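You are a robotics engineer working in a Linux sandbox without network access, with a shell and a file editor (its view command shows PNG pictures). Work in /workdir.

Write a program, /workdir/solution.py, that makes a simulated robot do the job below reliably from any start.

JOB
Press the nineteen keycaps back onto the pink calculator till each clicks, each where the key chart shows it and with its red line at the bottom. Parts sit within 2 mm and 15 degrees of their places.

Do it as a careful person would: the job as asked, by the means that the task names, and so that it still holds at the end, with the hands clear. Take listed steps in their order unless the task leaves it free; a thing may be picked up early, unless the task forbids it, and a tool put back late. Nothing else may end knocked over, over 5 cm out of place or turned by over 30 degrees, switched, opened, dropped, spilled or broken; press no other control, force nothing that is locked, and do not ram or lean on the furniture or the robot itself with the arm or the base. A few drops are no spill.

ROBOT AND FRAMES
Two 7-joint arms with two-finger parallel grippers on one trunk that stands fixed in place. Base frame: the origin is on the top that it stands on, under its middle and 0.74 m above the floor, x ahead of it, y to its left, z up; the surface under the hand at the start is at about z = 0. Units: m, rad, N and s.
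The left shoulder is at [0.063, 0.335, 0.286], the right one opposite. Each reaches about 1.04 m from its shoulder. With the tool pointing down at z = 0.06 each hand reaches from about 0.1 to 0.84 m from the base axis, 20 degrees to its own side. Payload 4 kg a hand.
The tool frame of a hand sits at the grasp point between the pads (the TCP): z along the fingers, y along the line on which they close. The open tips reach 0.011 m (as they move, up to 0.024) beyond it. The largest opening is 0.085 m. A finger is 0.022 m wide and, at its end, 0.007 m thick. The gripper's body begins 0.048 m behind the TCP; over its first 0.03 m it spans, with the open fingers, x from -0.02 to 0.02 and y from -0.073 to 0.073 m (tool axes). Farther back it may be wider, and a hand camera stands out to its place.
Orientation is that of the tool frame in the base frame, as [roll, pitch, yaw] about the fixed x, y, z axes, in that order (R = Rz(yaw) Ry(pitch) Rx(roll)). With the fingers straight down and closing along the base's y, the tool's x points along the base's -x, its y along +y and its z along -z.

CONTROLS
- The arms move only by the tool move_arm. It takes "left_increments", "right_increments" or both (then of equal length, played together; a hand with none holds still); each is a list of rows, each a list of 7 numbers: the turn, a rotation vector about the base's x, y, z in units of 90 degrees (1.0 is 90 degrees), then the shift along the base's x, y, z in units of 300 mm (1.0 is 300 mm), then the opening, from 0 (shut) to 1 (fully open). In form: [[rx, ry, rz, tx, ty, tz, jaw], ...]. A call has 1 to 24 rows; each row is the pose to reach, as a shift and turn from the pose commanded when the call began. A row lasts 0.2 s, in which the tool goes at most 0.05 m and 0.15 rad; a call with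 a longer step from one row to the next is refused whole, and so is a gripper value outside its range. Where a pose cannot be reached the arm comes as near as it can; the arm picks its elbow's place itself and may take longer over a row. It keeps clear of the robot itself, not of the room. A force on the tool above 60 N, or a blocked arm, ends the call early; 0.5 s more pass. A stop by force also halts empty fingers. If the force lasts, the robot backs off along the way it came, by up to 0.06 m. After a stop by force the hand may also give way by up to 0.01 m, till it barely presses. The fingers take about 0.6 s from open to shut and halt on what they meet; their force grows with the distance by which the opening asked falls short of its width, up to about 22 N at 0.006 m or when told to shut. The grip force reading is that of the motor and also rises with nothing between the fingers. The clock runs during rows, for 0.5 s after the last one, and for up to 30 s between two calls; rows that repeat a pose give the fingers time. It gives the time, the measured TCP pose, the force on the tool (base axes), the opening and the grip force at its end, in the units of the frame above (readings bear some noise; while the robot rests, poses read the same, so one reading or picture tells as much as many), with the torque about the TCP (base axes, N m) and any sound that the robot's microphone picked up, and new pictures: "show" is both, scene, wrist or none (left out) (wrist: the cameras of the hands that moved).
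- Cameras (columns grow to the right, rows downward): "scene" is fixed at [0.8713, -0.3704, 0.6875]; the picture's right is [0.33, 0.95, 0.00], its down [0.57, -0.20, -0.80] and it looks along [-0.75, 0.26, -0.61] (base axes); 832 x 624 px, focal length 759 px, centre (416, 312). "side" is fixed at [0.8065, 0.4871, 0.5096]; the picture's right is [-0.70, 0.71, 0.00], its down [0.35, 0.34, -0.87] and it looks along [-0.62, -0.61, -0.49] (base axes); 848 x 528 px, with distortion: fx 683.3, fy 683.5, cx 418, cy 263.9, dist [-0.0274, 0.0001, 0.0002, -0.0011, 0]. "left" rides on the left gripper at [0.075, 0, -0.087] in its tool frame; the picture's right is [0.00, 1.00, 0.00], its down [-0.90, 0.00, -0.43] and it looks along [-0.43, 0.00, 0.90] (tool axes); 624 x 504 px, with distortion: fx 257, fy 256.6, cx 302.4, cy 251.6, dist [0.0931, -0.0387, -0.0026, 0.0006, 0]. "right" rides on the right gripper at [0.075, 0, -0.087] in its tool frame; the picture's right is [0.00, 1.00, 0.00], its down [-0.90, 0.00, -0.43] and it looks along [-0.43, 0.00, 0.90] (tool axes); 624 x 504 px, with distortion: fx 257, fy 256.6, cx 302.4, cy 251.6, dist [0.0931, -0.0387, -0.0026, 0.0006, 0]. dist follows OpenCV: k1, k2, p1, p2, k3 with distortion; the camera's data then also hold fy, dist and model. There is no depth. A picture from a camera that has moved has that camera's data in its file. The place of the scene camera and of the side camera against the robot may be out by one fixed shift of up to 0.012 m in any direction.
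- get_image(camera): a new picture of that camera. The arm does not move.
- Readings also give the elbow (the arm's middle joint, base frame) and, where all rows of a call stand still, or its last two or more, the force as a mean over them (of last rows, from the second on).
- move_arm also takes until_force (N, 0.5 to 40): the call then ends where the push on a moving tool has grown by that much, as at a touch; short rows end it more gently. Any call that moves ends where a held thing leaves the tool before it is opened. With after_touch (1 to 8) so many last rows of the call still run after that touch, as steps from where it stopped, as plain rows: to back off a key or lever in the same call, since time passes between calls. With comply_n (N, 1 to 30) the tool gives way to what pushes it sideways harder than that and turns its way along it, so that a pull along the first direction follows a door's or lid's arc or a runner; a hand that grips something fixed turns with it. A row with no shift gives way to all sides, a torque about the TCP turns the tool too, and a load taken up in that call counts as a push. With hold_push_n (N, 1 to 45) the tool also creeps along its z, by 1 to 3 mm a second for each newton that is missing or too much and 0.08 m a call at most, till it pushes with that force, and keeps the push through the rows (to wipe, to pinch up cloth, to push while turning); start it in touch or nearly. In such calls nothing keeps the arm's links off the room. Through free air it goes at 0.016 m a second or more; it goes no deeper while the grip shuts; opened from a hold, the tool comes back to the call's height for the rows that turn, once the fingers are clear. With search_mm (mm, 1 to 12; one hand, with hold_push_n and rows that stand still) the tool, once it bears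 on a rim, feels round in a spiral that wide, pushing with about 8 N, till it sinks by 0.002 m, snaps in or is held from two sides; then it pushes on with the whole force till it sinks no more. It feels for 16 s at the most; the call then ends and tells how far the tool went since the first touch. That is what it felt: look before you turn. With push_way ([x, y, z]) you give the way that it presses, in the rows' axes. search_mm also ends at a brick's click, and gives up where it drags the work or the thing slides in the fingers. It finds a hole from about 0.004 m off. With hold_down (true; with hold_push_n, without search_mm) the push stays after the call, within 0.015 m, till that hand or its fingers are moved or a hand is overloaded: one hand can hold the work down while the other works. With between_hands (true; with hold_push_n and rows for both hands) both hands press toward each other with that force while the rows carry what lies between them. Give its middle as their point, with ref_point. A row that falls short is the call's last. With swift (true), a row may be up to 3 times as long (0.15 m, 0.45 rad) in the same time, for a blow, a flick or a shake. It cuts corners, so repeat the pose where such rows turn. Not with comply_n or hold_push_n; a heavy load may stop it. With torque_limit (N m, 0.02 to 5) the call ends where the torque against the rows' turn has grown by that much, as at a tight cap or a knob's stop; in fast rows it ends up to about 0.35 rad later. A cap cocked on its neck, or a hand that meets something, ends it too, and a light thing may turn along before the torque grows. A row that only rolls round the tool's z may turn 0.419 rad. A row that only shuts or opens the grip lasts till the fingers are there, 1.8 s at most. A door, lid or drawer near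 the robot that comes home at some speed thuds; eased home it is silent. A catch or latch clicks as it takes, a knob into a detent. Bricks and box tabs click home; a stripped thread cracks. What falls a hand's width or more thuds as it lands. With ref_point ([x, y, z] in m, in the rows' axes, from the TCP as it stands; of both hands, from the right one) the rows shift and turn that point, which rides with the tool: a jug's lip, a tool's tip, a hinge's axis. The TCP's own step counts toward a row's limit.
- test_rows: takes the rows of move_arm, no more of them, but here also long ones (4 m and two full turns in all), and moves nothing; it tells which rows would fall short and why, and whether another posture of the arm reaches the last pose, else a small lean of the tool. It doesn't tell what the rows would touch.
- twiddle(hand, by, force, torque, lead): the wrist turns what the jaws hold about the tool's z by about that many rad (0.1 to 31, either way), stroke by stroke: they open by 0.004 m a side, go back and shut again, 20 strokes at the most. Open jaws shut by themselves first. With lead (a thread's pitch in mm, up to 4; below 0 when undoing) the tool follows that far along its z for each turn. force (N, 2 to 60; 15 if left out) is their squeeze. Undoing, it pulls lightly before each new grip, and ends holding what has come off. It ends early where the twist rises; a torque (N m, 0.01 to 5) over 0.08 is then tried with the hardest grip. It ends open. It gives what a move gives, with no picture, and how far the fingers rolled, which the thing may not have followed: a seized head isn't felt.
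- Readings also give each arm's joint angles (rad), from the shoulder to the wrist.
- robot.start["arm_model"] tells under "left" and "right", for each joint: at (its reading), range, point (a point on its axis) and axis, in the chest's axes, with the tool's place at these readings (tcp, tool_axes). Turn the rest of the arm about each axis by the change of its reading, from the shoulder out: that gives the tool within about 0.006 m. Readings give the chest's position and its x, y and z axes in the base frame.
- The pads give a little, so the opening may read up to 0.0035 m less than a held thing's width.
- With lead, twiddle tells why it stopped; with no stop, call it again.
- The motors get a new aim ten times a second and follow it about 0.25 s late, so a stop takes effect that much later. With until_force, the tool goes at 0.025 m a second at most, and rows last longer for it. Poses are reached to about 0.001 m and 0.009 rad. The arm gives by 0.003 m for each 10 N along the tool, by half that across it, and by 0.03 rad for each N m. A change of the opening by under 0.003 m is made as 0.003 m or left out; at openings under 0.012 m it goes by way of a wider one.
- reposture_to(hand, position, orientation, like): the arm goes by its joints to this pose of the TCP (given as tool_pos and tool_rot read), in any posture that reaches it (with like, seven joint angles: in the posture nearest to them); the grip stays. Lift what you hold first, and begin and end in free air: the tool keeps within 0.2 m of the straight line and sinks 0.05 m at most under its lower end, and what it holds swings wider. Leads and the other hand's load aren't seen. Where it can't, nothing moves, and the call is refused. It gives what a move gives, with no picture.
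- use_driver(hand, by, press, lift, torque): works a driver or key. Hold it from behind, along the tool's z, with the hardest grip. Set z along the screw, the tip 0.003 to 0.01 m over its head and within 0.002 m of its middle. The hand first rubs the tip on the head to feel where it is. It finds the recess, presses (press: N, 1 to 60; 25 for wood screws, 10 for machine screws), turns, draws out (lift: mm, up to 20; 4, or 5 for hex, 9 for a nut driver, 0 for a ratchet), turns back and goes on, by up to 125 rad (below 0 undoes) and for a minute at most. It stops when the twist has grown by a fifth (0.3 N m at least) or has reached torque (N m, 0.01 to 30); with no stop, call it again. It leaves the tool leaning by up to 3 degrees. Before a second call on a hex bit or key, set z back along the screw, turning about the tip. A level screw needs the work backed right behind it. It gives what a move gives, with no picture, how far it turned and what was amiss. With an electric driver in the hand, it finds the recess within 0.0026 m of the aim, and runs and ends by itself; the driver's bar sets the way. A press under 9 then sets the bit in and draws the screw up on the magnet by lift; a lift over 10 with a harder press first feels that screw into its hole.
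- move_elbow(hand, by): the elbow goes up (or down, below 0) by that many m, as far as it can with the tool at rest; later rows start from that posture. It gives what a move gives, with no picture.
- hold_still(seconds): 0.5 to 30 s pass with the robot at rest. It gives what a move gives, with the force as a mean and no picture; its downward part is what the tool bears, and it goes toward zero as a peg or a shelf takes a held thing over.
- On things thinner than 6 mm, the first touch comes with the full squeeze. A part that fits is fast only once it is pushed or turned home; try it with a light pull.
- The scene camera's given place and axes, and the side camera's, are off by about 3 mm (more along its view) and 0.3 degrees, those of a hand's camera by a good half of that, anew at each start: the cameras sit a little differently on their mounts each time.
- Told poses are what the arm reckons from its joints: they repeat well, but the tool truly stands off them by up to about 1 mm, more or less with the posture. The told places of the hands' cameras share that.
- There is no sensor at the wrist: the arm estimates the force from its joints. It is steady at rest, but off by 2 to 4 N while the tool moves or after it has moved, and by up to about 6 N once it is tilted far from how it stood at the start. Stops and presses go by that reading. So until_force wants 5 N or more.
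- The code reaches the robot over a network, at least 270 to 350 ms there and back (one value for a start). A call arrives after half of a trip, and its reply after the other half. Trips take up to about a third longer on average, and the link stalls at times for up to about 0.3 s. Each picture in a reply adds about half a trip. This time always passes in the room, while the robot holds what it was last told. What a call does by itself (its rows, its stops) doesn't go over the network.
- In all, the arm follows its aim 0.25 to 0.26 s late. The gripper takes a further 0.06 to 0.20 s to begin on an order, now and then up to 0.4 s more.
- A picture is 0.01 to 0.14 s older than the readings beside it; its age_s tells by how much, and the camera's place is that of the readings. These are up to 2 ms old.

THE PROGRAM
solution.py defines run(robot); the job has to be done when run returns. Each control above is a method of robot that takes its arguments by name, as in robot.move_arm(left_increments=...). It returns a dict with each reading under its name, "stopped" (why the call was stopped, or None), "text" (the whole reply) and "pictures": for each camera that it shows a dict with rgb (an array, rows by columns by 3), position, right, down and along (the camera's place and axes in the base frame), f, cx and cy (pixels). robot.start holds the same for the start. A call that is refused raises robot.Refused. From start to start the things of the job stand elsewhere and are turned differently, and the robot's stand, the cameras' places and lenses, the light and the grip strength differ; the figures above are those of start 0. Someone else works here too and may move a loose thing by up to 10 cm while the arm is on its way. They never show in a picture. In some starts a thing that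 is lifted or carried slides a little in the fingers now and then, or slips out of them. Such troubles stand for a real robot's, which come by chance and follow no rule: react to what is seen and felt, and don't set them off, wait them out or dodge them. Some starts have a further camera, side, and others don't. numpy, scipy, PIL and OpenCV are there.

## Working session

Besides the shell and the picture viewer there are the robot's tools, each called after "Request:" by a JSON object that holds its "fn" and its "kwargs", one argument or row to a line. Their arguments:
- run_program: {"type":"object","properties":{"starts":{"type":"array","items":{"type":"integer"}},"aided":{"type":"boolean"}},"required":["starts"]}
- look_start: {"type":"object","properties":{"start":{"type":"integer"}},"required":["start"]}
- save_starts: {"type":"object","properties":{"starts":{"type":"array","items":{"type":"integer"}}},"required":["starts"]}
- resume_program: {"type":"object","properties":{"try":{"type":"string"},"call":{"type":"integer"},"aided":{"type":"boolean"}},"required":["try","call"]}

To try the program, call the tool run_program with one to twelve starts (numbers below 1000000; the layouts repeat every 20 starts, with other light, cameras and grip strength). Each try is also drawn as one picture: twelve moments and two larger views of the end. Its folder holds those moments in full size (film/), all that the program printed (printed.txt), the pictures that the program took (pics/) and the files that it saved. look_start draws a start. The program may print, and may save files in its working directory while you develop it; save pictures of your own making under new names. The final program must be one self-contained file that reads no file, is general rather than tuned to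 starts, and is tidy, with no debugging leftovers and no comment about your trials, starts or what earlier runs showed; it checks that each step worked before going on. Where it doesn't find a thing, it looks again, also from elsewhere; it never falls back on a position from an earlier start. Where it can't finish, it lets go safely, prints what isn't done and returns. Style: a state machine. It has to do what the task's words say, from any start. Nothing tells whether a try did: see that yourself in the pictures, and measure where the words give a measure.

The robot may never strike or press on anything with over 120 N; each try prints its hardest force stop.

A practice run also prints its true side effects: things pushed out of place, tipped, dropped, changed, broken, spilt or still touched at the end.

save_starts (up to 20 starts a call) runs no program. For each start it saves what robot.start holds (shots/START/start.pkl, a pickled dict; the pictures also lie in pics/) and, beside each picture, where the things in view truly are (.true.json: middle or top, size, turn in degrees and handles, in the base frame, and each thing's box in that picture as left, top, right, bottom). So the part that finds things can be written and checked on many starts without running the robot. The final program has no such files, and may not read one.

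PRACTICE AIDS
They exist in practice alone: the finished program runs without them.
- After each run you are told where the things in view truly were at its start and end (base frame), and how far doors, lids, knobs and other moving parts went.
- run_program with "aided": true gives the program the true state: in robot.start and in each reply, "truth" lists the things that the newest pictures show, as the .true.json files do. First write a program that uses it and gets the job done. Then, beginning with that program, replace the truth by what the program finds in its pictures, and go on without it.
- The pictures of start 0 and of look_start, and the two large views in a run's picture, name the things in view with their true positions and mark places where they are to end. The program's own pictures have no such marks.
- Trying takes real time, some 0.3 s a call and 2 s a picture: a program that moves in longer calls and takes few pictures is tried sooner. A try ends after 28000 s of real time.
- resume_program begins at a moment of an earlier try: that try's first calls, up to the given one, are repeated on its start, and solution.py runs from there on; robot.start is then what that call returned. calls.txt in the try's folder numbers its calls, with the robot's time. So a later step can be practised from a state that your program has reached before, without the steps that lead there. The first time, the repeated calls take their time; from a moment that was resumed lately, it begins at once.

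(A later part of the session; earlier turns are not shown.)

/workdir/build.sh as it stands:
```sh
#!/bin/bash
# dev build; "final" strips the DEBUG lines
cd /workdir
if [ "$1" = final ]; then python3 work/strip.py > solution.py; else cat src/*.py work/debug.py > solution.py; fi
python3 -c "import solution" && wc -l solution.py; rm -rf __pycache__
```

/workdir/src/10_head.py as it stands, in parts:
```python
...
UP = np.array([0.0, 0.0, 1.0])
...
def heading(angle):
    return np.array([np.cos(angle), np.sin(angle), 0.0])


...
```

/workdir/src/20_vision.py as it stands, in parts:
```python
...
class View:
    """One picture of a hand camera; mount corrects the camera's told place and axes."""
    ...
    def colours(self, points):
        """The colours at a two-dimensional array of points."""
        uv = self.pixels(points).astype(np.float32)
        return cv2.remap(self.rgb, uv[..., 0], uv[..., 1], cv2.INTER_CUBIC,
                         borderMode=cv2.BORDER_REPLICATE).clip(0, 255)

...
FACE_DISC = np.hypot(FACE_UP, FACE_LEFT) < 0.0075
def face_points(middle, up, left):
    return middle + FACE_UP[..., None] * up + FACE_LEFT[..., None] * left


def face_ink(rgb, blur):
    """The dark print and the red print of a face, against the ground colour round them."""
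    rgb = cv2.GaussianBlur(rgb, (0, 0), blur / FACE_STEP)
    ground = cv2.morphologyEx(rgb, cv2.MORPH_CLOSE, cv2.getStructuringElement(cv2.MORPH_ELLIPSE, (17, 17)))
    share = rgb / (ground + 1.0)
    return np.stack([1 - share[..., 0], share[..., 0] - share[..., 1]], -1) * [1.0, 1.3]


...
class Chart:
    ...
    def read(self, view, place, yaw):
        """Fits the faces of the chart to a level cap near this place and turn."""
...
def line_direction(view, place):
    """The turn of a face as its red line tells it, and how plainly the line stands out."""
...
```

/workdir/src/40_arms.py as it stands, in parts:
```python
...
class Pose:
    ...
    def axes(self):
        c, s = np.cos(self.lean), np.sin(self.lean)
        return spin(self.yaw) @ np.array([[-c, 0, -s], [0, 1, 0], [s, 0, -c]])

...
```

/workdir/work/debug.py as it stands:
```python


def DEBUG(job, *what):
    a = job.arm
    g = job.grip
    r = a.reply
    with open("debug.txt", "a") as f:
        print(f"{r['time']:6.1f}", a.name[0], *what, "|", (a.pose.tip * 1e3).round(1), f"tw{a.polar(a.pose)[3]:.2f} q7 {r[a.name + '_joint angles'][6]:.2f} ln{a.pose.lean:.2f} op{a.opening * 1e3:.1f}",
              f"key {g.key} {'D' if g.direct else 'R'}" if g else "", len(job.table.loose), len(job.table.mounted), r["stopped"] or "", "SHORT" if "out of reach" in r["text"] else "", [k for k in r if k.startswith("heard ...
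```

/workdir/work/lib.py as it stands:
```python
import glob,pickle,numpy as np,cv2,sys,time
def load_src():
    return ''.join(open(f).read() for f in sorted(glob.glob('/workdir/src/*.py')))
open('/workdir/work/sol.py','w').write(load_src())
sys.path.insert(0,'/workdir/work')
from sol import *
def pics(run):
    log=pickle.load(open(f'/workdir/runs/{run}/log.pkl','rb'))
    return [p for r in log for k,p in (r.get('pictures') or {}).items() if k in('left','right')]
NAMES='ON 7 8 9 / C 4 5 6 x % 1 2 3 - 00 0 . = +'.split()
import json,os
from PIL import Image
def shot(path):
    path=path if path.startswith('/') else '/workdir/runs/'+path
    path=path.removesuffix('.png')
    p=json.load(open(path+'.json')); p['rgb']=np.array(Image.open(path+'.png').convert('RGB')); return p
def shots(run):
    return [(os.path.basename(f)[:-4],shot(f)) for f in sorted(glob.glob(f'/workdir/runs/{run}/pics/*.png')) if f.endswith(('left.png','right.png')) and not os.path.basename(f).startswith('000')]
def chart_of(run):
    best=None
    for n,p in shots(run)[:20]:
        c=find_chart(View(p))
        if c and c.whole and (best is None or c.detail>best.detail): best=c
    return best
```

```bash
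cd /workdir; cut -c1-170 runs/009_start0/debug.txt | head -330
```

```text
   0.0 r survey | [ 395.4 -474.2  274.5] tw0.40 q7 -2.54 ln0.00 op85.2  0 0   
  30.2 l read_chart | [379.5 300.  250.4] tw0.66 q7 2.48 ln0.00 op30.4  0 0   
  38.0 r find_keyboard | [ 312.3 -343.1  170.1] tw0.82 q7 -2.28 ln0.00 op30.4  0 0   
  42.0 r choose | [251.9  17.2  99.5] tw0.76 q7 -2.27 ln0.00 op30.4  19 1   
  42.0 r calibrate | [251.9  17.2  99.5] tw0.76 q7 -2.27 ln0.00 op30.4 key 6 D 19 1   
  53.8 r mount 3 [ 0.8 -1.   1.2  0.1 -2.  -0.7] | [266.9 -62.4  79.8] tw4.54 q7 0.76 ln0.00 op30.4 key 6 D 19 1   
  53.8 r choose | [266.9 -62.4  79.8] tw4.54 q7 0.76 ln0.00 op30.4 key 6 D 19 1   
  53.8 r approach | [266.9 -62.4  79.8] tw4.54 q7 0.76 ln0.00 op30.4 key 4 D 19 1   
  56.4 r pick | [ 338.4 -147.5   48.1] tw5.16 q7 1.22 ln0.00 op30.4 key 4 D 19 1   
  62.5 r carry | [ 339.3 -147.1   47.7] tw5.16 q7 1.22 ln0.00 op19.9 key 4 D 18 1   
  64.4 r line_up | [266.1 -85.5  48.1] tw4.84 q7 0.91 ln0.00 op19.9 key 4 D 18 1   
  64.4 r held 4 0.93 [-0.2 -0.3] 0.4 -6.1 | [266.1 -85.5  48.1] tw4.84 q7 0.91 ln0.00 op19.9 key 4 D 18 1   
  64.4 r lower | [266.1 -85.5  48.1] tw4.84 q7 0.91 ln0.00 op19.9 key 4 D 18 1   
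  67.3 r held 4 0.93 [-0.1  0.4] 0.1 -5.3 | [267.  -83.9  31.7] tw4.83 q7 0.85 ln0.00 op19.9 key 4 D 18 1   
  67.3 r miss [ 0.4 -0.1] | [267.  -83.9  31.7] tw4.83 q7 0.85 ln0.00 op19.9 key 4 D 18 1   
  68.7 r press | [267.1 -83.9  31.8] tw4.83 q7 0.85 ln0.00 op25.6 key 4 D 18 1   
  72.3 r press 0.005 True | [267.6 -83.4  30.7] tw4.83 q7 0.85 ln0.00 op0.0 key 4 D 18 1   snap
  73.3 r choose | [266.9 -83.9  48.4] tw4.82 q7 0.90 ln0.00 op0.0 key 4 D 18 2   
  73.3 r approach | [266.9 -83.9  48.4] tw4.82 q7 0.90 ln0.00 op0.0 key 1 D 18 2   
  75.7 r pick | [ 237.2 -142.5   48. ] tw4.40 q7 0.54 ln0.00 op30.0 key 1 D 18 2   
  81.8 r carry | [ 236.8 -142.6   48.3] tw4.40 q7 0.54 ln0.00 op19.9 key 1 D 17 2   
  84.0 r line_up | [274.3  -3.6  47.8] tw4.34 q7 0.56 ln0.00 op19.9 key 1 D 17 2   
  84.0 r held 1 0.95 [-0.5 -0.2] 1.0 -7.2 | [274.3  -3.6  47.8] tw4.34 q7 0.56 ln0.00 op19.9 key 1 D 17 2   
  84.0 r lower | [274.3  -3.6  47.8] tw4.34 q7 0.56 ln0.00 op19.9 key 1 D 17 2   
  86.8 r held 1 0.94 [-0.1  0. ] 0.0 -4.4 | [274.6  -3.1  31.5] tw4.32 q7 0.52 ln0.00 op19.9 key 1 D 17 2   
  86.8 r miss [-0.2  0.2] | [274.6  -3.1  31.5] tw4.32 q7 0.52 ln0.00 op19.9 key 1 D 17 2   
  88.2 r press | [274.7  -3.   31.8] tw4.32 q7 0.52 ln0.00 op25.6 key 1 D 17 2   
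  91.8 r press 0.005 True | [275.2  -3.6  30.5] tw4.32 q7 0.52 ln0.00 op0.0 key 1 D 17 2   snap
  92.8 r choose | [274.8  -4.2  48.3] tw4.32 q7 0.55 ln0.00 op0.0 key 1 D 17 3   
  92.8 r approach | [274.8  -4.2  48.3] tw4.32 q7 0.55 ln0.00 op0.0 key 2 D 17 3   
  95.0 r pick | [281.3  98.6  47.7] tw4.39 q7 0.69 ln-0.00 op30.0 key 2 D 17 3   
 101.2 r carry | [282.1  98.   48.4] tw4.39 q7 0.68 ln-0.00 op19.9 key 2 D 16 3   
 103.1 r line_up | [271.7 -30.6  48. ] tw4.82 q7 0.92 ln-0.00 op19.9 key 2 D 16 3   
 103.1 r held 2 0.97 [ 0.2 -0.3] -0.2 -4.8 | [271.7 -30.6  48. ] tw4.82 q7 0.92 ln-0.00 op19.9 key 2 D 16 3   
 103.1 r lower | [271.7 -30.6  48. ] tw4.82 q7 0.92 ln-0.00 op19.9 key 2 D 16 3   
 106.0 r held 2 0.97 [-0.1  0. ] -0.2 -4.6 | [272.6 -30.8  31.3] tw4.83 q7 0.89 ln-0.00 op19.9 key 2 D 16 3   
 106.0 r miss [ 0.1 -0.3] | [272.6 -30.8  31.3] tw4.83 q7 0.89 ln-0.00 op19.9 key 2 D 16 3   
 107.9 r press | [272.7 -30.7  31.3] tw4.83 q7 0.89 ln-0.00 op25.6 key 2 D 16 3   
 111.5 r press 0.005 True | [272.9 -31.   30.6] tw4.84 q7 0.89 ln-0.01 op0.0 key 2 D 16 3   snap
 112.5 r choose | [272.4 -30.7  47.4] tw4.83 q7 0.93 ln-0.00 op0.0 key 2 D 16 4   
 112.5 r approach | [272.4 -30.7  47.4] tw4.83 q7 0.93 ln-0.00 op0.0 key 11 D 16 4   
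 115.0 r pick | [261.1 147.4  47.7] tw4.84 q7 1.11 ln0.00 op30.0 key 11 D 16 4   
 121.7 r carry | [261.2 147.7  48.1] tw4.84 q7 1.10 ln0.00 op19.6 key 11 D 15 4   
 126.6 r line_up | [220.8   2.3  48.1] tw2.44 q7 -0.92 ln0.00 op19.6 key 11 D 15 4   
 126.6 r held 11 0.98 [-0.3 -0.2] -0.7 -0.1 | [220.8   2.3  48.1] tw2.44 q7 -0.92 ln0.00 op19.6 key 11 D 15 4   
 126.6 r lower | [220.8   2.3  48.1] tw2.44 q7 -0.92 ln0.00 op19.6 key 11 D 15 4   
 129.5 r held 11 0.98 [0.2 0.2] -0.0 0.7 | [221.5   1.7  31.5] tw2.46 q7 -0.92 ln0.00 op19.6 key 11 D 15 4   
 129.5 r miss [0.2 0.2] | [221.5   1.7  31.5] tw2.46 q7 -0.92 ln0.00 op19.6 key 11 D 15 4   
 131.5 r press | [221.5   1.7  31.6] tw2.46 q7 -0.92 ln0.00 op25.6 key 11 D 15 4   
 134.9 r press 0.005 True | [221.6   1.6  30.8] tw2.46 q7 -0.92 ln0.00 op0.0 key 11 D 15 4   snap
 135.9 r choose | [221.4   1.2  48.4] tw2.46 q7 -0.90 ln0.00 op0.0 key 11 D 15 5   
 135.9 r approach | [221.4   1.2  48.4] tw2.46 q7 -0.90 ln0.00 op0.0 key 9 D 15 5   
 138.2 r pick | [349.3  83.7  47.9] tw2.69 q7 -0.64 ln-0.00 op30.0 key 9 D 15 5   
 144.5 r carry | [349.3  84.3  48.6] tw2.69 q7 -0.64 ln0.00 op19.9 key 9 D 14 5   
 148.0 r line_up | [240.6 -82.4  48.3] tw4.15 q7 0.35 ln-0.01 op19.9 key 9 D 14 5   
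 148.0 r held 9 0.95 [ 0.  -0.1] 0.3 -7.6 | [240.6 -82.4  48.3] tw4.15 q7 0.35 ln-0.01 op19.9 key 9 D 14 5   
 148.0 r lower | [240.6 -82.4  48.3] tw4.15 q7 0.35 ln-0.01 op19.9 key 9 D 14 5   
 150.9 r held 9 0.96 [-0.1 -0.1] -0.1 -6.6 | [240.6 -82.   31.5] tw4.15 q7 0.30 ln-0.01 op19.9 key 9 D 14 5   
 150.9 r miss [-0.2 -0.2] | [240.6 -82.   31.5] tw4.15 q7 0.30 ln-0.01 op19.9 key 9 D 14 5   
 152.9 r press | [240.7 -81.8  31.6] tw4.15 q7 0.30 ln-0.01 op26.4 key 9 D 14 5   
 156.5 r press 0.005 True | [240.5 -82.   30.5] tw4.15 q7 0.29 ln0.00 op0.0 key 9 D 14 5   snap
 157.5 r choose | [240.  -81.5  48. ] tw4.15 q7 0.35 ln0.00 op0.0 key 9 D 14 6   
 157.5 r approach | [240.  -81.5  48. ] tw4.15 q7 0.35 ln0.00 op0.0 key 17 D 14 6   
 160.4 r pick | [ 280.1 -191.4   47.8] tw3.61 q7 0.01 ln-0.00 op30.0 key 17 D 14 6   
 166.5 r carry | [ 279.8 -191.6   48. ] tw3.61 q7 0.00 ln0.00 op19.9 key 17 D 13 6   
 168.8 r line_up | [190.9 -23.2  47.7] tw3.54 q7 -0.15 ln-0.00 op19.9 key 17 D 13 6   
 168.8 r set_down | [190.9 -23.2  47.7] tw3.54 q7 -0.15 ln-0.00 op19.9 key 17 D 13 6   
 176.6 r choose | [ 238.1 -144.3   47.8] tw3.37 q7 -0.24 ln0.00 op29.5 key 17 D 14 6   
 176.6 r approach | [ 238.1 -144.3   47.8] tw3.37 q7 -0.24 ln0.00 op29.5 key 17 D 14 6   
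 178.6 r pick | [ 238.  -144.3   47.7] tw3.37 q7 -0.24 ln0.00 op29.5 key 17 D 14 6   
 184.8 r carry | [ 237.2 -145.    48.3] tw3.37 q7 -0.25 ln0.00 op19.6 key 17 D 13 6   
 187.1 r line_up | [190.9 -23.3  48.1] tw3.57 q7 -0.12 ln0.00 op19.6 key 17 D 13 6   
 187.1 r set_down | [190.9 -23.3  48.1] tw3.57 q7 -0.12 ln0.00 op19.6 key 17 D 13 6   
 194.9 r choose | [ 237.3 -144.7   47.9] tw3.37 q7 -0.28 ln-0.00 op29.5 key 17 D 14 6   
 194.9 r approach | [ 237.3 -144.7   47.9] tw3.37 q7 -0.28 ln-0.00 op29.5 key 17 D 14 6   
 197.0 r pick | [ 237.7 -143.8   48.2] tw3.36 q7 -0.28 ln-0.00 op29.5 key 17 D 14 6   
 203.3 r carry | [ 238.  -143.7   48.1] tw3.37 q7 -0.28 ln-0.00 op19.6 key 17 D 13 6   
 205.4 r line_up | [192.  -23.6  48.1] tw3.57 q7 -0.15 ln0.00 op19.6 key 17 D 13 6   
 205.4 r set_down | [192.  -23.6  48.1] tw3.57 q7 -0.15 ln0.00 op19.6 key 17 D 13 6   
 213.2 r choose | [ 238.  -144.8   48.2] tw3.37 q7 -0.30 ln-0.00 op29.5 key 17 D 14 6   
 213.2 r approach | [ 238.  -144.8   48.2] tw3.37 q7 -0.30 ln-0.00 op29.5 key 17 D 14 6   
 215.3 r pick | [ 238.  -144.8   48.1] tw3.37 q7 -0.30 ln-0.01 op29.5 key 17 D 14 6   
 221.6 r carry | [ 238. -145.   48.] tw3.37 q7 -0.31 ln0.00 op19.6 key 17 D 13 6   
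 223.9 r line_up | [191.7 -23.8  47.8] tw3.58 q7 -0.17 ln-0.01 op19.6 key 17 D 13 6   
 223.9 r set_down | [191.7 -23.8  47.8] tw3.58 q7 -0.17 ln-0.01 op19.6 key 17 D 13 6   
 231.9 r choose | [ 238.8 -144.2   48. ] tw3.37 q7 -0.32 ln-0.00 op29.5 key 17 D 14 6   
 231.9 r approach | [ 238.8 -144.2   48. ] tw3.37 q7 -0.32 ln-0.00 op29.5 key 17 D 14 6   
 233.9 r pick | [ 238.8 -144.    47.9] tw3.37 q7 -0.32 ln-0.00 op29.5 key 17 D 14 6   
 240.2 r carry | [ 238.5 -143.9   48. ] tw3.36 q7 -0.33 ln-0.00 op19.6 key 17 D 13 6   
 240.2 r set_down | [ 238.5 -143.9   48. ] tw3.36 q7 -0.33 ln-0.00 op19.6 key 17 D 13 6   
 246.9 r choose | [ 238.4 -144.3   48.5] tw3.36 q7 -0.33 ln-0.00 op29.5 key 17 D 14 6   
 246.9 r approach | [ 238.4 -144.3   48.5] tw3.36 q7 -0.33 ln-0.00 op29.5 key 17 D 14 6   
 248.9 r pick | [ 238.5 -144.2   48.5] tw3.36 q7 -0.33 ln-0.00 op29.5 key 17 D 14 6   
 255.0 r carry | [ 238.  -145.1   48. ] tw3.36 q7 -0.36 ln-0.00 op19.6 key 17 D 13 6   
 257.3 r line_up | [191.6 -23.7  48.2] tw3.59 q7 -0.20 ln-0.00 op19.6 key 17 D 13 6   
 257.3 r set_down | [191.6 -23.7  48.2] tw3.59 q7 -0.20 ln-0.00 op19.6 key 17 D 13 6   
 265.4 r choose | [ 238.4 -144.1   48.1] tw3.36 q7 -0.36 ln-0.00 op29.5 key 17 D 14 6   
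 265.4 r approach | [ 238.4 -144.1   48.1] tw3.36 q7 -0.36 ln-0.00 op29.5 key 17 D 14 6   
 267.4 r pick | [ 238.5 -144.    48.1] tw3.36 q7 -0.36 ln-0.00 op29.5 key 17 D 14 6   
 273.7 r carry | [ 238.6 -144.5   48. ] tw3.36 q7 -0.36 ln-0.01 op19.6 key 17 D 13 6   
 276.0 r line_up | [192.  -22.5  48.1] tw3.58 q7 -0.23 ln-0.01 op19.6 key 17 D 13 6   
 276.0 r set_down | [192.  -22.5  48.1] tw3.58 q7 -0.23 ln-0.01 op19.6 key 17 D 13 6   
 284.1 r choose | [ 238.6 -143.8   48.1] tw3.36 q7 -0.42 ln-0.00 op29.5 key 17 D 14 6   
 284.1 r approach | [ 238.6 -143.8   48.1] tw3.36 q7 -0.42 ln-0.00 op29.5 key 17 D 14 6   
 286.3 r pick | [ 238.7 -143.9   47.7] tw3.10 q7 -0.60 ln-0.00 op29.5 key 17 D 14 6   
 292.3 r carry | [ 239.2 -144.2   48.2] tw3.11 q7 -0.59 ln0.00 op19.9 key 17 D 13 6   
 294.6 r line_up | [191.7 -23.2  47.9] tw3.34 q7 -0.43 ln-0.01 op19.9 key 17 D 13 6   
 294.6 r held 17 0.81 [-0.  0.] 3.9 -7.0 | [191.7 -23.2  47.9] tw3.34 q7 -0.43 ln-0.01 op19.9 key 17 D 13 6   
 294.6 r lower | [191.7 -23.2  47.9] tw3.34 q7 -0.43 ln-0.01 op19.9 key 17 D 13 6   
 297.5 r miss None | [191.7 -22.8  31.4] tw3.28 q7 -0.51 ln-0.01 op19.9 key 17 D 13 6   
 298.9 r carry | [192.2 -22.9  47.8] tw3.28 q7 -0.49 ln-0.01 op19.9 key 17 D 13 6   
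 300.3 r line_up | [192.2 -22.8  48. ] tw3.28 q7 -0.49 ln-0.01 op19.9 key 17 D 13 6   
 300.3 r set_down | [192.2 -22.8  48. ] tw3.28 q7 -0.49 ln-0.01 op19.9 key 17 D 13 6   
 308.2 r choose | [ 239.  -144.4   47.8] tw3.70 q7 -0.17 ln-0.01 op30.4 key 17 D 14 6   
 308.2 r approach | [ 239.  -144.4   47.8] tw3.70 q7 -0.17 ln-0.01 op30.4 key 16 D 14 6   
 310.8 r pick | [ 366.9 -193.9   47.4] tw3.76 q7 0.01 ln0.00 op30.4 key 16 D 14 6   
 316.9 r carry | [ 366.6 -194.7   47.9] tw3.76 q7 0.01 ln0.00 op19.6 key 16 D 13 6   
 319.8 r line_up | [194.    4.1  47.6] tw2.40 q7 -1.14 ln0.00 op19.6 key 16 D 13 6   
 319.8 r held 16 0.98 [-0.2 -0.1] -0.7 -2.7 | [194.    4.1  47.6] tw2.40 q7 -1.14 ln0.00 op19.6 key 16 D 13 6   
 319.8 r lower | [194.    4.1  47.6] tw2.40 q7 -1.14 ln0.00 op19.6 key 16 D 13 6   
 322.7 r held 16 0.98 [ 0.3 -0.2] -0.1 -1.9 | [194.7   3.4  31.5] tw2.41 q7 -1.16 ln0.00 op19.6 key 16 D 13 6   
 322.7 r miss [ 0.4 -0.5] | [194.7   3.4  31.5] tw2.41 q7 -1.16 ln0.00 op19.6 key 16 D 13 6   
 324.4 r press | [194.8   3.7  31.7] tw2.41 q7 -1.16 ln0.00 op25.6 key 16 D 13 6   
 328.1 r press 0.005 True | [194.9   4.6  30.6] tw2.41 q7 -1.16 ln0.00 op0.0 key 16 D 13 6   snap
 329.1 r choose | [194.7   4.3  48. ] tw2.41 q7 -1.13 ln0.00 op0.0 key 16 D 13 7   
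 329.1 r approach | [194.7   4.3  48. ] tw2.41 q7 -1.13 ln0.00 op0.0 key 10 D 13 7   
 331.6 r pick | [343.7 129.8  47.6] tw2.37 q7 -1.02 ln-0.01 op30.0 key 10 D 13 7   
 337.9 r carry | [342.7 130.6  48.4] tw2.37 q7 -1.02 ln-0.00 op19.6 key 10 D 12 7   
 340.0 r line_up | [224.5  28.6  48.3] tw2.05 q7 -1.37 ln-0.01 op19.6 key 10 D 12 7   
 340.0 r held 10 0.96 [ 0.4 -0.1] 0.2 -2.1 | [224.5  28.6  48.3] tw2.05 q7 -1.37 ln-0.01 op19.6 key 10 D 12 7   
 340.0 r lower | [224.5  28.6  48.3] tw2.05 q7 -1.37 ln-0.01 op19.6 key 10 D 12 7   
 342.9 r held 10 0.96 [-0.2 -0.2] -0.0 0.7 | [224.3  28.4  31.7] tw2.05 q7 -1.39 ln-0.01 op19.6 key 10 D 12 7   
 342.9 r miss [0.5 0.4] | [224.3  28.4  31.7] tw2.05 q7 -1.39 ln-0.01 op19.6 key 10 D 12 7   
 344.9 r press | [224.3  28.4  31.9] tw2.05 q7 -1.39 ln-0.01 op25.6 key 10 D 12 7   
 348.7 r press 0.005 True | [224.9  28.8  30.7] tw2.05 q7 -1.40 ln0.00 op0.0 key 10 D 12 7   snap
 349.8 r choose | [224.2  27.8  48. ] tw2.05 q7 -1.38 ln0.00 op0.0 key 10 D 12 8   
 349.8 r approach | [224.2  27.8  48. ] tw2.05 q7 -1.38 ln0.00 op0.0 key 6 D 12 8   
 353.2 r choose | [229.4  86.6  47.9] tw0.64 q7 -2.44 ln0.00 op30.0  11 8   
 353.2 r approach | [229.4  86.6  47.9] tw0.64 q7 -2.44 ln0.00 op30.0 key 3 D 11 8   
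 355.3 r approach | [212.9 141.7  47.6] tw0.57 q7 -2.50 ln0.00 op30.0 key 3 D 12 8   
 359.9 r pick | [213.4 141.9  47.7] tw2.66 q7 -0.86 ln0.00 op30.0 key 3 D 12 8   
 366.0 r carry | [214.3 142.5  48.7] tw2.67 q7 -0.85 ln-0.00 op19.9 key 3 D 11 8   
 368.5 r line_up | [254.2 -65.4  48.3] tw2.60 q7 -0.94 ln-0.00 op19.9 key 3 D 11 8   
 368.5 r held 3 0.98 [ 0.  -0.1] 0.3 1.4 | [254.2 -65.4  48.3] tw2.60 q7 -0.94 ln-0.00 op19.9 key 3 D 11 8   
 368.5 r lower | [254.2 -65.4  48.3] tw2.60 q7 -0.94 ln-0.00 op19.9 key 3 D 11 8   
 371.4 r held 3 0.98 [-0.1 -0. ] -0.2 1.9 | [269.9 -57.7  31.5] tw2.62 q7 -0.94 ln0.00 op19.9 key 3 D 11 8   
 371.4 r miss [ 0.1 -0.3] | [269.9 -57.7  31.5] tw2.62 q7 -0.94 ln0.00 op19.9 key 3 D 11 8   
 373.5 r press | [270.1 -57.7  31.6] tw2.62 q7 -0.94 ln0.00 op25.6 key 3 D 11 8   
 377.1 r press 0.005 True | [270.2 -57.6  30.6] tw2.62 q7 -0.94 ln0.00 op0.0 key 3 D 11 8   snap
 378.1 r choose | [270.4 -57.4  48. ] tw2.62 q7 -0.91 ln0.00 op0.0 key 3 D 11 9   
 378.1 r approach | [270.4 -57.4  48. ] tw2.62 q7 -0.91 ln0.00 op0.0 key 15 D 11 9   
 382.1 r pick | [ 303.2 -143.9   48.2] tw1.16 q7 -1.90 ln-0.00 op30.0 key 15 D 11 9   
 388.5 r carry | [ 302.4 -145.4   47.8] tw1.17 q7 -1.88 ln-0.00 op19.9 key 15 D 10 9   
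 391.0 r line_up | [197.4  31.4  47.6] tw0.75 q7 -2.32 ln-0.00 op19.9 key 15 D 10 9   
 391.0 r held 15 0.94 [-0.2  0.1] -0.9 -6.2 | [197.4  31.4  47.6] tw0.75 q7 -2.32 ln-0.00 op19.9 key 15 D 10 9   
 391.0 r lower | [197.4  31.4  47.6] tw0.75 q7 -2.32 ln-0.00 op19.9 key 15 D 10 9   
 393.8 r held 15 0.94 [ 0.1 -0.1] -0.0 -6.2 | [197.4  30.7  31.4] tw0.77 q7 -2.30 ln-0.00 op19.9 key 15 D 10 9   
 393.8 r miss [0.5 0. ] | [197.4  30.7  31.4] tw0.77 q7 -2.30 ln-0.00 op19.9 key 15 D 10 9   
 395.5 r press | [197.4  30.7  31.5] tw0.77 q7 -2.30 ln-0.00 op26.4 key 15 D 10 9   
 399.1 r press 0.005 True | [197.8  30.8  30.7] tw0.77 q7 -2.30 ln-0.00 op0.0 key 15 D 10 9   snap
 400.1 r choose | [197.5  30.1  47.5] tw0.77 q7 -2.30 ln-0.01 op0.0 key 15 D 10 10   
 400.1 r approach | [197.5  30.1  47.5] tw0.77 q7 -2.30 ln-0.01 op0.0 key 6 D 10 10   
 402.1 r pick | [179.1 130.1  48.1] tw0.77 q7 -2.35 ln0.00 op30.0 key 6 D 10 10   
 408.1 r carry | [179.3 129.   48.7] tw0.77 q7 -2.34 ln0.00 op19.9 key 6 D 9 10   
 410.2 r line_up | [249.1  -1.8  48.1] tw1.28 q7 -1.89 ln0.00 op19.9 key 6 D 9 10   
 410.2 r held 6 0.98 [-0.2  0.4] 0.5 -0.9 | [249.1  -1.8  48.1] tw1.28 q7 -1.89 ln0.00 op19.9 key 6 D 9 10   
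 410.2 r lower | [249.1  -1.8  48.1] tw1.28 q7 -1.89 ln0.00 op19.9 key 6 D 9 10   
 413.2 r held 6 0.98 [ 0.1 -0.2] -0.1 -1.8 | [249.1  -1.6  31.1] tw1.28 q7 -1.89 ln0.00 op19.9 key 6 D 9 10   
 413.2 r miss [ 0.7 -0.3] | [249.1  -1.6  31.1] tw1.28 q7 -1.89 ln0.00 op19.9 key 6 D 9 10   
 414.8 r press | [249.2  -1.6  31.1] tw1.28 q7 -1.89 ln0.00 op25.6 key 6 D 9 10   
 418.4 r press 0.005 True | [248.8  -0.5  30.5] tw1.28 q7 -1.89 ln-0.00 op0.0 key 6 D 9 10   snap
 419.4 r choose | [247.9  -1.3  47.7] tw1.27 q7 -1.92 ln0.00 op0.0 key 6 D 9 11   
 419.4 r approach | [247.9  -1.3  47.7] tw1.27 q7 -1.92 ln0.00 op0.0 key 5 D 9 11   
 421.8 r pick | [236.3 210.5  47.7] tw1.36 q7 -1.84 ln0.00 op30.0 key 5 D 9 11   
 427.6 r carry | [236.9 211.   48.3] tw1.36 q7 -1.85 ln0.00 op19.6 key 5 D 8 11   
 430.3 r line_up | [251.2  24.4  48. ] tw0.57 q7 -2.43 ln-0.00 op19.6 key 5 D 8 11   
 430.3 r held 5 0.94 [0.2 0.2] -0.4 -7.8 | [251.2  24.4  48. ] tw0.57 q7 -2.43 ln-0.00 op19.6 key 5 D 8 11   
 430.3 r lower | [251.2  24.4  48. ] tw0.57 q7 -2.43 ln-0.00 op19.6 key 5 D 8 11   
 433.2 r held 5 0.94 [ 0.1 -0.1] -0.4 -6.3 | [251.5  25.1  31.7] tw0.58 q7 -2.42 ln-0.00 op19.6 key 5 D 8 11   
 433.2 r miss [ 0.9 -0.1] | [251.5  25.1  31.7] tw0.58 q7 -2.42 ln-0.00 op19.6 key 5 D 8 11   
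 434.8 r press | [251.5  25.2  31.8] tw0.58 q7 -2.42 ln-0.00 op25.6 key 5 D 8 11   
 438.2 r press 0.005 True | [251.3  26.1  30.6] tw0.57 q7 -2.43 ln-0.01 op0.0 key 5 D 8 11   snap
 439.2 r choose | [251.5  25.4  47.8] tw0.58 q7 -2.44 ln-0.00 op0.0 key 5 D 8 12   
 439.2 r approach | [251.5  25.4  47.8] tw0.58 q7 -2.44 ln-0.00 op0.0 key 19 D 8 12   
 441.8 r pick | [351.6 259.7  47.9] tw0.71 q7 -2.38 ln0.00 op30.0 key 19 D 8 12   
 448.1 r carry | [351.8 259.7  47.6] tw0.71 q7 -2.38 ln-0.00 op19.9 key 19 D 7 12   
 451.2 r line_up | [187.6 -77.   48.4] tw1.96 q7 -1.41 ln-0.01 op19.9 key 19 D 7 12   
 451.2 r held 19 0.97 [-0.6  0.2] 0.3 -2.9 | [187.6 -77.   48.4] tw1.96 q7 -1.41 ln-0.01 op19.9 key 19 D 7 12   
 451.2 r lower | [187.6 -77.   48.4] tw1.96 q7 -1.41 ln-0.01 op19.9 key 19 D 7 12   
 454.2 r held 19 0.97 [0.2 0.1] -0.1 -2.6 | [188.  -76.6  31.4] tw1.95 q7 -1.44 ln-0.01 op19.9 key 19 D 7 12   
 454.2 r miss [ 0.4 -0.1] | [188.  -76.6  31.4] tw1.95 q7 -1.44 ln-0.01 op19.9 key 19 D 7 12   
 455.8 r press | [188.  -76.5  31.4] tw1.95 q7 -1.44 ln-0.01 op25.6 key 19 D 7 12   
 459.2 r press 0.005 True | [188.  -76.6  30.6] tw1.95 q7 -1.46 ln0.00 op0.0 key 19 D 7 12   snap
 460.2 r choose | [187.5 -77.5  48. ] tw1.95 q7 -1.43 ln0.00 op0.0 key 19 D 7 13   
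 460.2 r approach | [187.5 -77.5  48. ] tw1.95 q7 -1.43 ln0.00 op0.0 key 13 D 7 13   
 463.2 r pick | [310.8 234.4  47.3] tw1.98 q7 -1.29 ln0.00 op30.0 key 13 D 7 13   
 469.2 r carry | [310.6 233.5  48.1] tw1.98 q7 -1.30 ln0.00 op19.6 key 13 D 6 13   
 471.9 r line_up | [217.2 -52.7  48. ] tw1.83 q7 -1.49 ln0.00 op19.6 key 13 D 6 13   
 471.9 r held 13 0.97 [0.1 0.4] 0.3 -2.8 | [217.2 -52.7  48. ] tw1.83 q7 -1.49 ln0.00 op19.6 key 13 D 6 13   
 471.9 r lower | [217.2 -52.7  48. ] tw1.83 q7 -1.49 ln0.00 op19.6 key 13 D 6 13   
 474.9 r held 13 0.97 [-0.1 -0.3] -0.3 0.9 | [217.4 -52.1  31.6] tw1.83 q7 -1.51 ln0.01 op19.6 key 13 D 6 13   
 474.9 r miss [ 0.7 -0. ] | [217.4 -52.1  31.6] tw1.83 q7 -1.51 ln0.01 op19.6 key 13 D 6 13   
 476.5 r press | [217.5 -52.   31.7] tw1.82 q7 -1.51 ln0.01 op25.6 key 13 D 6 13   
 480.2 r press 0.005 True | [217.4 -51.4  30.5] tw1.82 q7 -1.55 ln0.00 op0.0 key 13 D 6 13   snap
 481.2 r choose | [217.1 -52.9  48.1] tw1.82 q7 -1.52 ln-0.00 op0.0 key 13 D 6 14   
 481.2 r approach | [217.1 -52.9  48.1] tw1.82 q7 -1.52 ln-0.00 op0.0 key 7 D 6 14   
 484.6 r pick | [225.1 304.4  47.4] tw1.82 q7 -1.43 ln0.00 op30.0 key 7 D 6 14   
 490.8 r carry | [225.2 305.7  48.4] tw1.82 q7 -1.42 ln0.00 op19.6 key 7 D 5 14   
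 494.0 r line_up | [244.6 -29.5  48.5] tw3.00 q7 -0.60 ln0.00 op19.6 key 7 D 5 14   
 494.0 r held 7 0.83 [-0.1 -0.1] 0.8 1.9 | [244.6 -29.5  48.5] tw3.00 q7 -0.60 ln0.00 op19.6 key 7 D 5 14   
 494.0 r lower | [244.6 -29.5  48.5] tw3.00 q7 -0.60 ln0.00 op19.6 key 7 D 5 14   
 497.1 r held 7 0.84 [ 0.3 -0.1] -0.2 1.5 | [246.8 -27.1  31.4] tw2.98 q7 -0.64 ln-0.00 op19.6 key 7 D 5 14   
 497.1 r miss [0.9 0.3] | [246.8 -27.1  31.4] tw2.98 q7 -0.64 ln-0.00 op19.6 key 7 D 5 14   
 498.8 r press | [247.  -27.   31.6] tw2.98 q7 -0.64 ln0.00 op25.6 key 7 D 5 14   
 502.2 r press 0.005 True | [245.9 -27.1  30.8] tw2.98 q7 -0.65 ln0.00 op0.0 key 7 D 5 14   snap
 503.2 r choose | [246.3 -28.5  48.3] tw2.98 q7 -0.61 ln0.00 op0.0 key 7 D 5 15   
 503.2 r approach | [246.3 -28.5  48.3] tw2.98 q7 -0.61 ln0.00 op0.0 key 14 D 5 15   
 506.3 r pick | [ 346.1 -241.7   48.1] tw4.39 q7 0.55 ln-0.00 op30.0 key 14 D 5 15   
 512.2 r carry | [ 345.8 -241.1   47.7] tw4.39 q7 0.55 ln-0.00 op19.6 key 14 D 4 15   
 515.5 r line_up | [213.4 -79.   48. ] tw2.58 q7 -0.96 ln0.00 op19.6 key 14 D 4 15   
 515.5 r held 14 0.97 [-0.2  0.2] -0.2 -2.0 | [213.4 -79.   48. ] tw2.58 q7 -0.96 ln0.00 op19.6 key 14 D 4 15   
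 515.5 r lower | [213.4 -79.   48. ] tw2.58 q7 -0.96 ln0.00 op19.6 key 14 D 4 15   
 518.5 r held 14 0.98 [-0.2 -0.3] -0.1 1.4 | [214.  -79.   31.5] tw2.58 q7 -0.99 ln-0.00 op19.6 key 14 D 4 15   
 518.5 r miss [0.1 0.1] | [214.  -79.   31.5] tw2.58 q7 -0.99 ln-0.00 op19.6 key 14 D 4 15   
 520.7 r press | [214.1 -78.9  31.7] tw2.58 q7 -0.99 ln-0.00 op25.6 key 14 D 4 15   
 524.3 r press 0.005 True | [214.2 -79.   30.4] tw2.58 q7 -1.00 ln0.00 op0.0 key 14 D 4 15   snap
 525.3 r choose | [213.4 -79.6  48. ] tw2.58 q7 -0.99 ln0.00 op0.0 key 14 D 4 16   
 525.3 r calibrate | [213.4 -79.6  48. ] tw2.58 q7 -0.99 ln0.00 op0.0 key 8 D 4 16   
 544.3 l mount 3 [ 2.   0.3 -0.5  0.   1.7  0.9] | [183.3 -33.3  80.1] tw4.52 q7 -0.99 ln-0.00 op30.4 key 8 D 4 16   
 544.3 l choose | [183.3 -33.3  80.1] tw4.52 q7 -0.99 ln-0.00 op30.4 key 8 D 4 16   
 544.3 l approach | [183.3 -33.3  80.1] tw4.52 q7 -0.99 ln-0.00 op30.4 key 12 D 4 16   
 547.4 l pick | [ 215.  -250.5   47.9] tw4.46 q7 -1.04 ln-0.00 op30.4 key 12 D 4 16   
 554.0 l carry | [ 214.9 -250.7   48.3] tw4.46 q7 -1.05 ln0.00 op19.9 key 12 D 3 16   
 556.7 l line_up | [219.5 -24.   48. ] tw4.15 q7 -0.65 ln0.00 op19.9 key 12 D 3 16   
 556.7 l held 12 0.96 [0.6 0.2] 0.1 -0.7 | [219.5 -24.   48. ] tw4.15 q7 -0.65 ln0.00 op19.9 key 12 D 3 16   
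 556.7 l lower | [219.5 -24.   48. ] tw4.15 q7 -0.65 ln0.00 op19.9 key 12 D 3 16   
 559.7 l held 12 0.96 [-0.8 -0. ] -0.1 1.4 | [219.7 -25.5  31.5] tw4.15 q7 -0.63 ln0.00 op19.9 key 12 D 3 16   
 559.7 l miss [0.4 0.1] | [219.7 -25.5  31.5] tw4.15 q7 -0.63 ln0.00 op19.9 key 12 D 3 16   
 561.9 l press | [219.6 -25.6  31.8] tw4.15 q7 -0.63 ln0.00 op25.6 key 12 D 3 16   
 565.5 l press 0.005 True | [219.2 -25.8  30.6] tw4.15 q7 -0.63 ln0.00 op0.0 key 12 D 3 16   snap
 566.6 l choose | [218.  -25.2  48.2] tw4.16 q7 -0.66 ln0.00 op0.0 key 12 D 3 17   
 566.6 l approach | [218.  -25.2  48.2] tw4.16 q7 -0.66 ln0.00 op0.0 key 8 D 3 17   
 568.8 l pick | [ 230.7 -199.    48.2] tw4.15 q7 -0.75 ln0.00 op30.0 key 8 D 3 17   
 575.2 l carry | [ 230.2 -198.5   47.9] tw4.15 q7 -0.75 ln0.00 op19.9 key 8 D 2 17   
 577.9 l line_up | [229.2 -34.   47.7] tw3.32 q7 -0.01 ln0.00 op19.9 key 8 D 2 17   
 577.9 l held 8 0.97 [0.6 0.6] -0.1 -4.3 | [229.2 -34.   47.7] tw3.32 q7 -0.01 ln0.00 op19.9 key 8 D 2 17   
 577.9 l lower | [229.2 -34.   47.7] tw3.32 q7 -0.01 ln0.00 op19.9 key 8 D 2 17   
 581.1 l held 8 0.97 [-0.4 -0.3] -0.1 -3.2 | [244.1 -55.1  31.4] tw3.30 q7 0.00 ln0.00 op19.9 key 8 D 2 17   
 581.1 l miss [0.4 0.5] | [244.1 -55.1  31.4] tw3.30 q7 0.00 ln0.00 op19.9 key 8 D 2 17   
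 582.8 l press | [244.  -55.   31.3] tw3.30 q7 0.00 ln0.00 op26.4 key 8 D 2 17   
 586.4 l press 0.005 True | [243.2 -55.1  30.4] tw3.31 q7 -0.00 ln-0.00 op0.0 key 8 D 2 17   snap
 587.4 l choose | [244.  -54.6  47.7] tw3.30 q7 -0.01 ln0.00 op0.0 key 8 D 2 18   
 587.4 l approach | [244.  -54.6  47.7] tw3.30 q7 -0.01 ln0.00 op0.0 key 18 D 2 18   
 589.7 l pick | [ 269.6 -249.3   47.5] tw3.32 q7 -0.08 ln0.00 op30.0 key 18 D 2 18   
 596.7 l carry | [ 269.4 -249.    47.6] tw3.32 q7 -0.08 ln0.00 op19.9 key 18 D 1 18   
 599.0 l line_up | [189.2 -50.3  48.2] tw3.40 q7 -0.10 ln0.00 op19.9 key 18 D 1 18   
 599.0 l held 18 0.97 [-0.1  0.6] -0.6 -6.8 | [189.2 -50.3  48.2] tw3.40 q7 -0.10 ln0.00 op19.9 key 18 D 1 18   
 599.0 l lower | [189.2 -50.3  48.2] tw3.40 q7 -0.10 ln0.00 op19.9 key 18 D 1 18   
 602.9 l held 18 0.97 [0.3 0.3] -0.0 -5.0 | [189.7 -50.   31.9] tw3.41 q7 -0.10 ln0.00 op19.9 key 18 D 1 18   
 602.9 l miss [-0.  -0.1] | [189.7 -50.   31.9] tw3.41 q7 -0.10 ln0.00 op19.9 key 18 D 1 18   
 604.6 l press | [189.8 -50.2  32.1] tw3.41 q7 -0.10 ln0.00 op25.6 key 18 D 1 18   
 608.2 l press 0.005 True | [188.8 -50.9  30.4] tw3.41 q7 -0.10 ln0.00 op0.0 key 18 D 1 18   snap
 609.2 l choose | [189.1 -51.1  48.1] tw3.41 q7 -0.12 ln0.01 op0.0 key 18 D 1 19   
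 609.2 l search | [189.1 -51.1  48.1] tw3.41 q7 -0.12 ln0.01 op0.0  1 19   
 611.4 l choose | [ 261.1 -161.6  140.5] tw3.55 q7 -0.26 ln-0.00 op30.0  1 19   
 611.4 l search | [ 261.1 -161.6  140.5] tw3.55 q7 -0.26 ln-0.00 op30.0  1 19   
 614.2 l choose | [ 288.  -312.2  140.2] tw3.85 q7 -0.62 ln-0.00 op30.0  1 19   
 614.2 l search | [ 288.  -312.2  140.2] tw3.85 q7 -0.62 ln-0.00 op30.0  1 19   
 617.9 l choose | [247.   14.3 140.7] tw3.93 q7 -0.58 ln0.00 op30.0  1 19   
 617.9 l search | [247.   14.3 140.7] tw3.93 q7 -0.58 ln0.00 op30.0  1 19   
 620.7 l choose | [246.5 184.9 140.5] tw4.08 q7 -0.86 ln0.00 op30.0  1 19   
 620.7 l search | [246.5 184.9 140.5] tw4.08 q7 -0.86 ln0.00 op30.0  1 19   
 623.9 l choose | [272.5 351.7 140.1] tw4.11 q7 -0.95 ln-0.00 op30.0  1 19   
 623.9 l search | [272.5 351.7 140.1] tw4.11 q7 -0.95 ln-0.00 op30.0  1 19   
 626.9 l choose | [106.2 135.5 139.9] tw4.76 q7 -1.61 ln0.00 op30.0  1 19   
 626.9 l search | [106.2 135.5 139.9] tw4.76 q7 -1.61 ln0.00 op30.0  1 19   
 630.3 l choose | [ 104.4 -150.5  139.8] tw4.62 q7 -1.47 ln-0.00 op30.0  1 19   
 630.3 l search | [ 104.4 -150.5  139.8] tw4.62 q7 -1.47 ln-0.00 op30.0  1 19   
 642.5 r choose | [ 213.6 -465.9  139.7] tw0.97 q7 -2.17 ln0.00 op30.0  1 19   
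 642.5 r search | [ 213.6 -465.9  139.7] tw0.97 q7 -2.17 ln0.00 op30.0  1 19   
 648.5 l choose | [215.4 478.6 140.3] tw5.52 q7 -2.39 ln0.00 op30.0  1 19   
 648.5 l search | [215.4 478.6 140.3] tw5.52 q7 -2.39 ln0.00 op30.0  1 19   
 652.6 l choose | [498.6 361.1 140.3] tw5.44 q7 -1.99 ln0.00 op30.0  1 19   
 652.6 l search | [498.6 361.1 140.3] tw5.44 q7 -1.99 ln0.00 op30.0  1 19   
 655.4 l choose | [473.7 146.8 139.8] tw5.40 q7 -2.04 ln0.01 op30.0  1 19   
 655.4 l search | [473.7 146.8 139.8] tw5.40 q7 -2.04 ln0.01 op30.0  1 19   
 658.4 l choose | [459.1 -55.7 140. ] tw5.49 q7 -2.17 ln0.00 op30.0  1 19   
 658.4 l search | [459.1 -55.7 140. ] tw5.49 q7 -2.17 ln0.00 op30.0  1 19   
 662.1 l choose | [ 433.3 -247.6  140.5] tw5.19 q7 -1.99 ln0.00 op30.0  1 19   
 662.1 l search | [ 433.3 -247.6  140.5] tw5.19 q7 -1.99 ln0.00 op30.0  1 19   
 672.6 r choose | [ 499.8 -360.6  139.8] tw0.84 q7 -2.26 ln-0.00 op30.0  1 19   
 672.6 r search | [ 499.8 -360.6  139.8] tw0.84 q7 -2.26 ln-0.00 op30.0  1 19   
 672.6 r inspect | [ 499.8 -360.6  139.8] tw0.84 q7 -2.26 ln-0.00 op30.0  1 19   
 677.5 r final [(0, 0, 0.3, 0), (1, 1, 0.2, 1), (2, 2, 0.2, 0), (3, 3, 0.3, -1), (4, 4, 0.2, -1), (5, 5, 0.1, 0), (6, 6, 0.0, -1), (7, 7, 0.0, 0), (8, 8, 0.1, 1), (9, 9, 
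```

View /workdir/runs/009_start0/film.png

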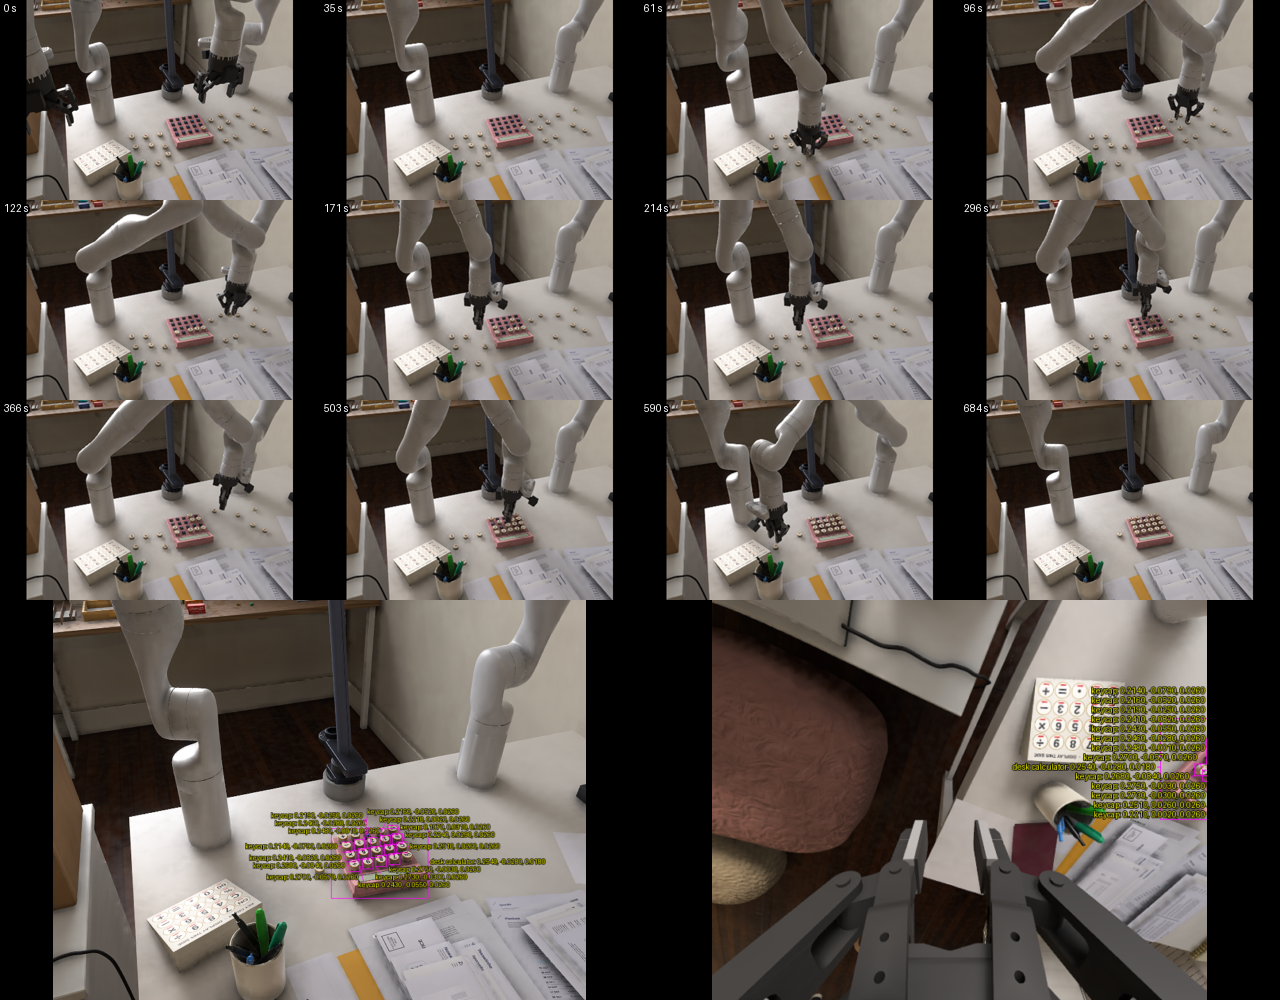

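```bash
cd /workdir
cat >> work/lib.py <<'E'
def at_time(run,t):
    """picture name nearest to robot time t"""
    import re
    calls=[(int(l.split()[0]),float(l.split()[1])) for l in open(f'/workdir/runs/{run}/calls.txt')]
    return min(calls,key=lambda c:abs(c[1]-t))[0]
def tip_of(v):
    R=np.array([[0,1,0],[-0.9026,0,-0.4305],[-0.4305,0,0.9026]])
    ax=v.axes.T@R
    return v.position+ax@np.array([-0.075,0,0.087+0.0243]),ax
E
cat > work/t11.py <<'E'
from lib import *
run='009_start0'
S=shots(run); ch=chart_of(run)
print(len(S))
ims=[]
for n,p in S:
    v=View(p); tip,ax=tip_of(v)
    if v.rgb[285:300,270:278].mean()<200 and abs(tip[2]-0.048)<0.003:
        place=tip+0.0035*UP
        yaw,plain=line_direction(v,place)
        if plain>0.05:
            c=ch.read(v,place,yaw)
            if c.fit<0.9 and len(ims)<8:
                print(n,round(plain,2),NAMES[c.key],round(c.fit,2))
                ink=face_ink(v.colours(face_points(c.place,heading(c.yaw),heading(c.yaw+np.pi/2))),0.0003)*FACE_DISC[...,None]
                a=cv2.resize(v.rgb[255:335,260:340]*1.6,(200,200),interpolation=cv2.INTER_CUBIC)
                b=cv2.resize(np.dstack([ink[...,1],ink[...,0],ink[...,0]])*500+30,(200,200))
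                ims.append(np.vstack([a,b]))
cv2.imwrite('work/a.png',np.hstack(ims)[...,::-1].clip(0,255).astype('u1'))
E
python3 work/t11.py
```

```text
121
142_right 0.11 . 0.75
157_right 0.1 . 0.73
172_right 0.11 . 0.7
186_right 0.16 . 0.77
213_right 0.13 . 0.77
227_right 0.15 . 0.79
241_right 0.12 . 0.83
247_right 0.08 . 0.75
```

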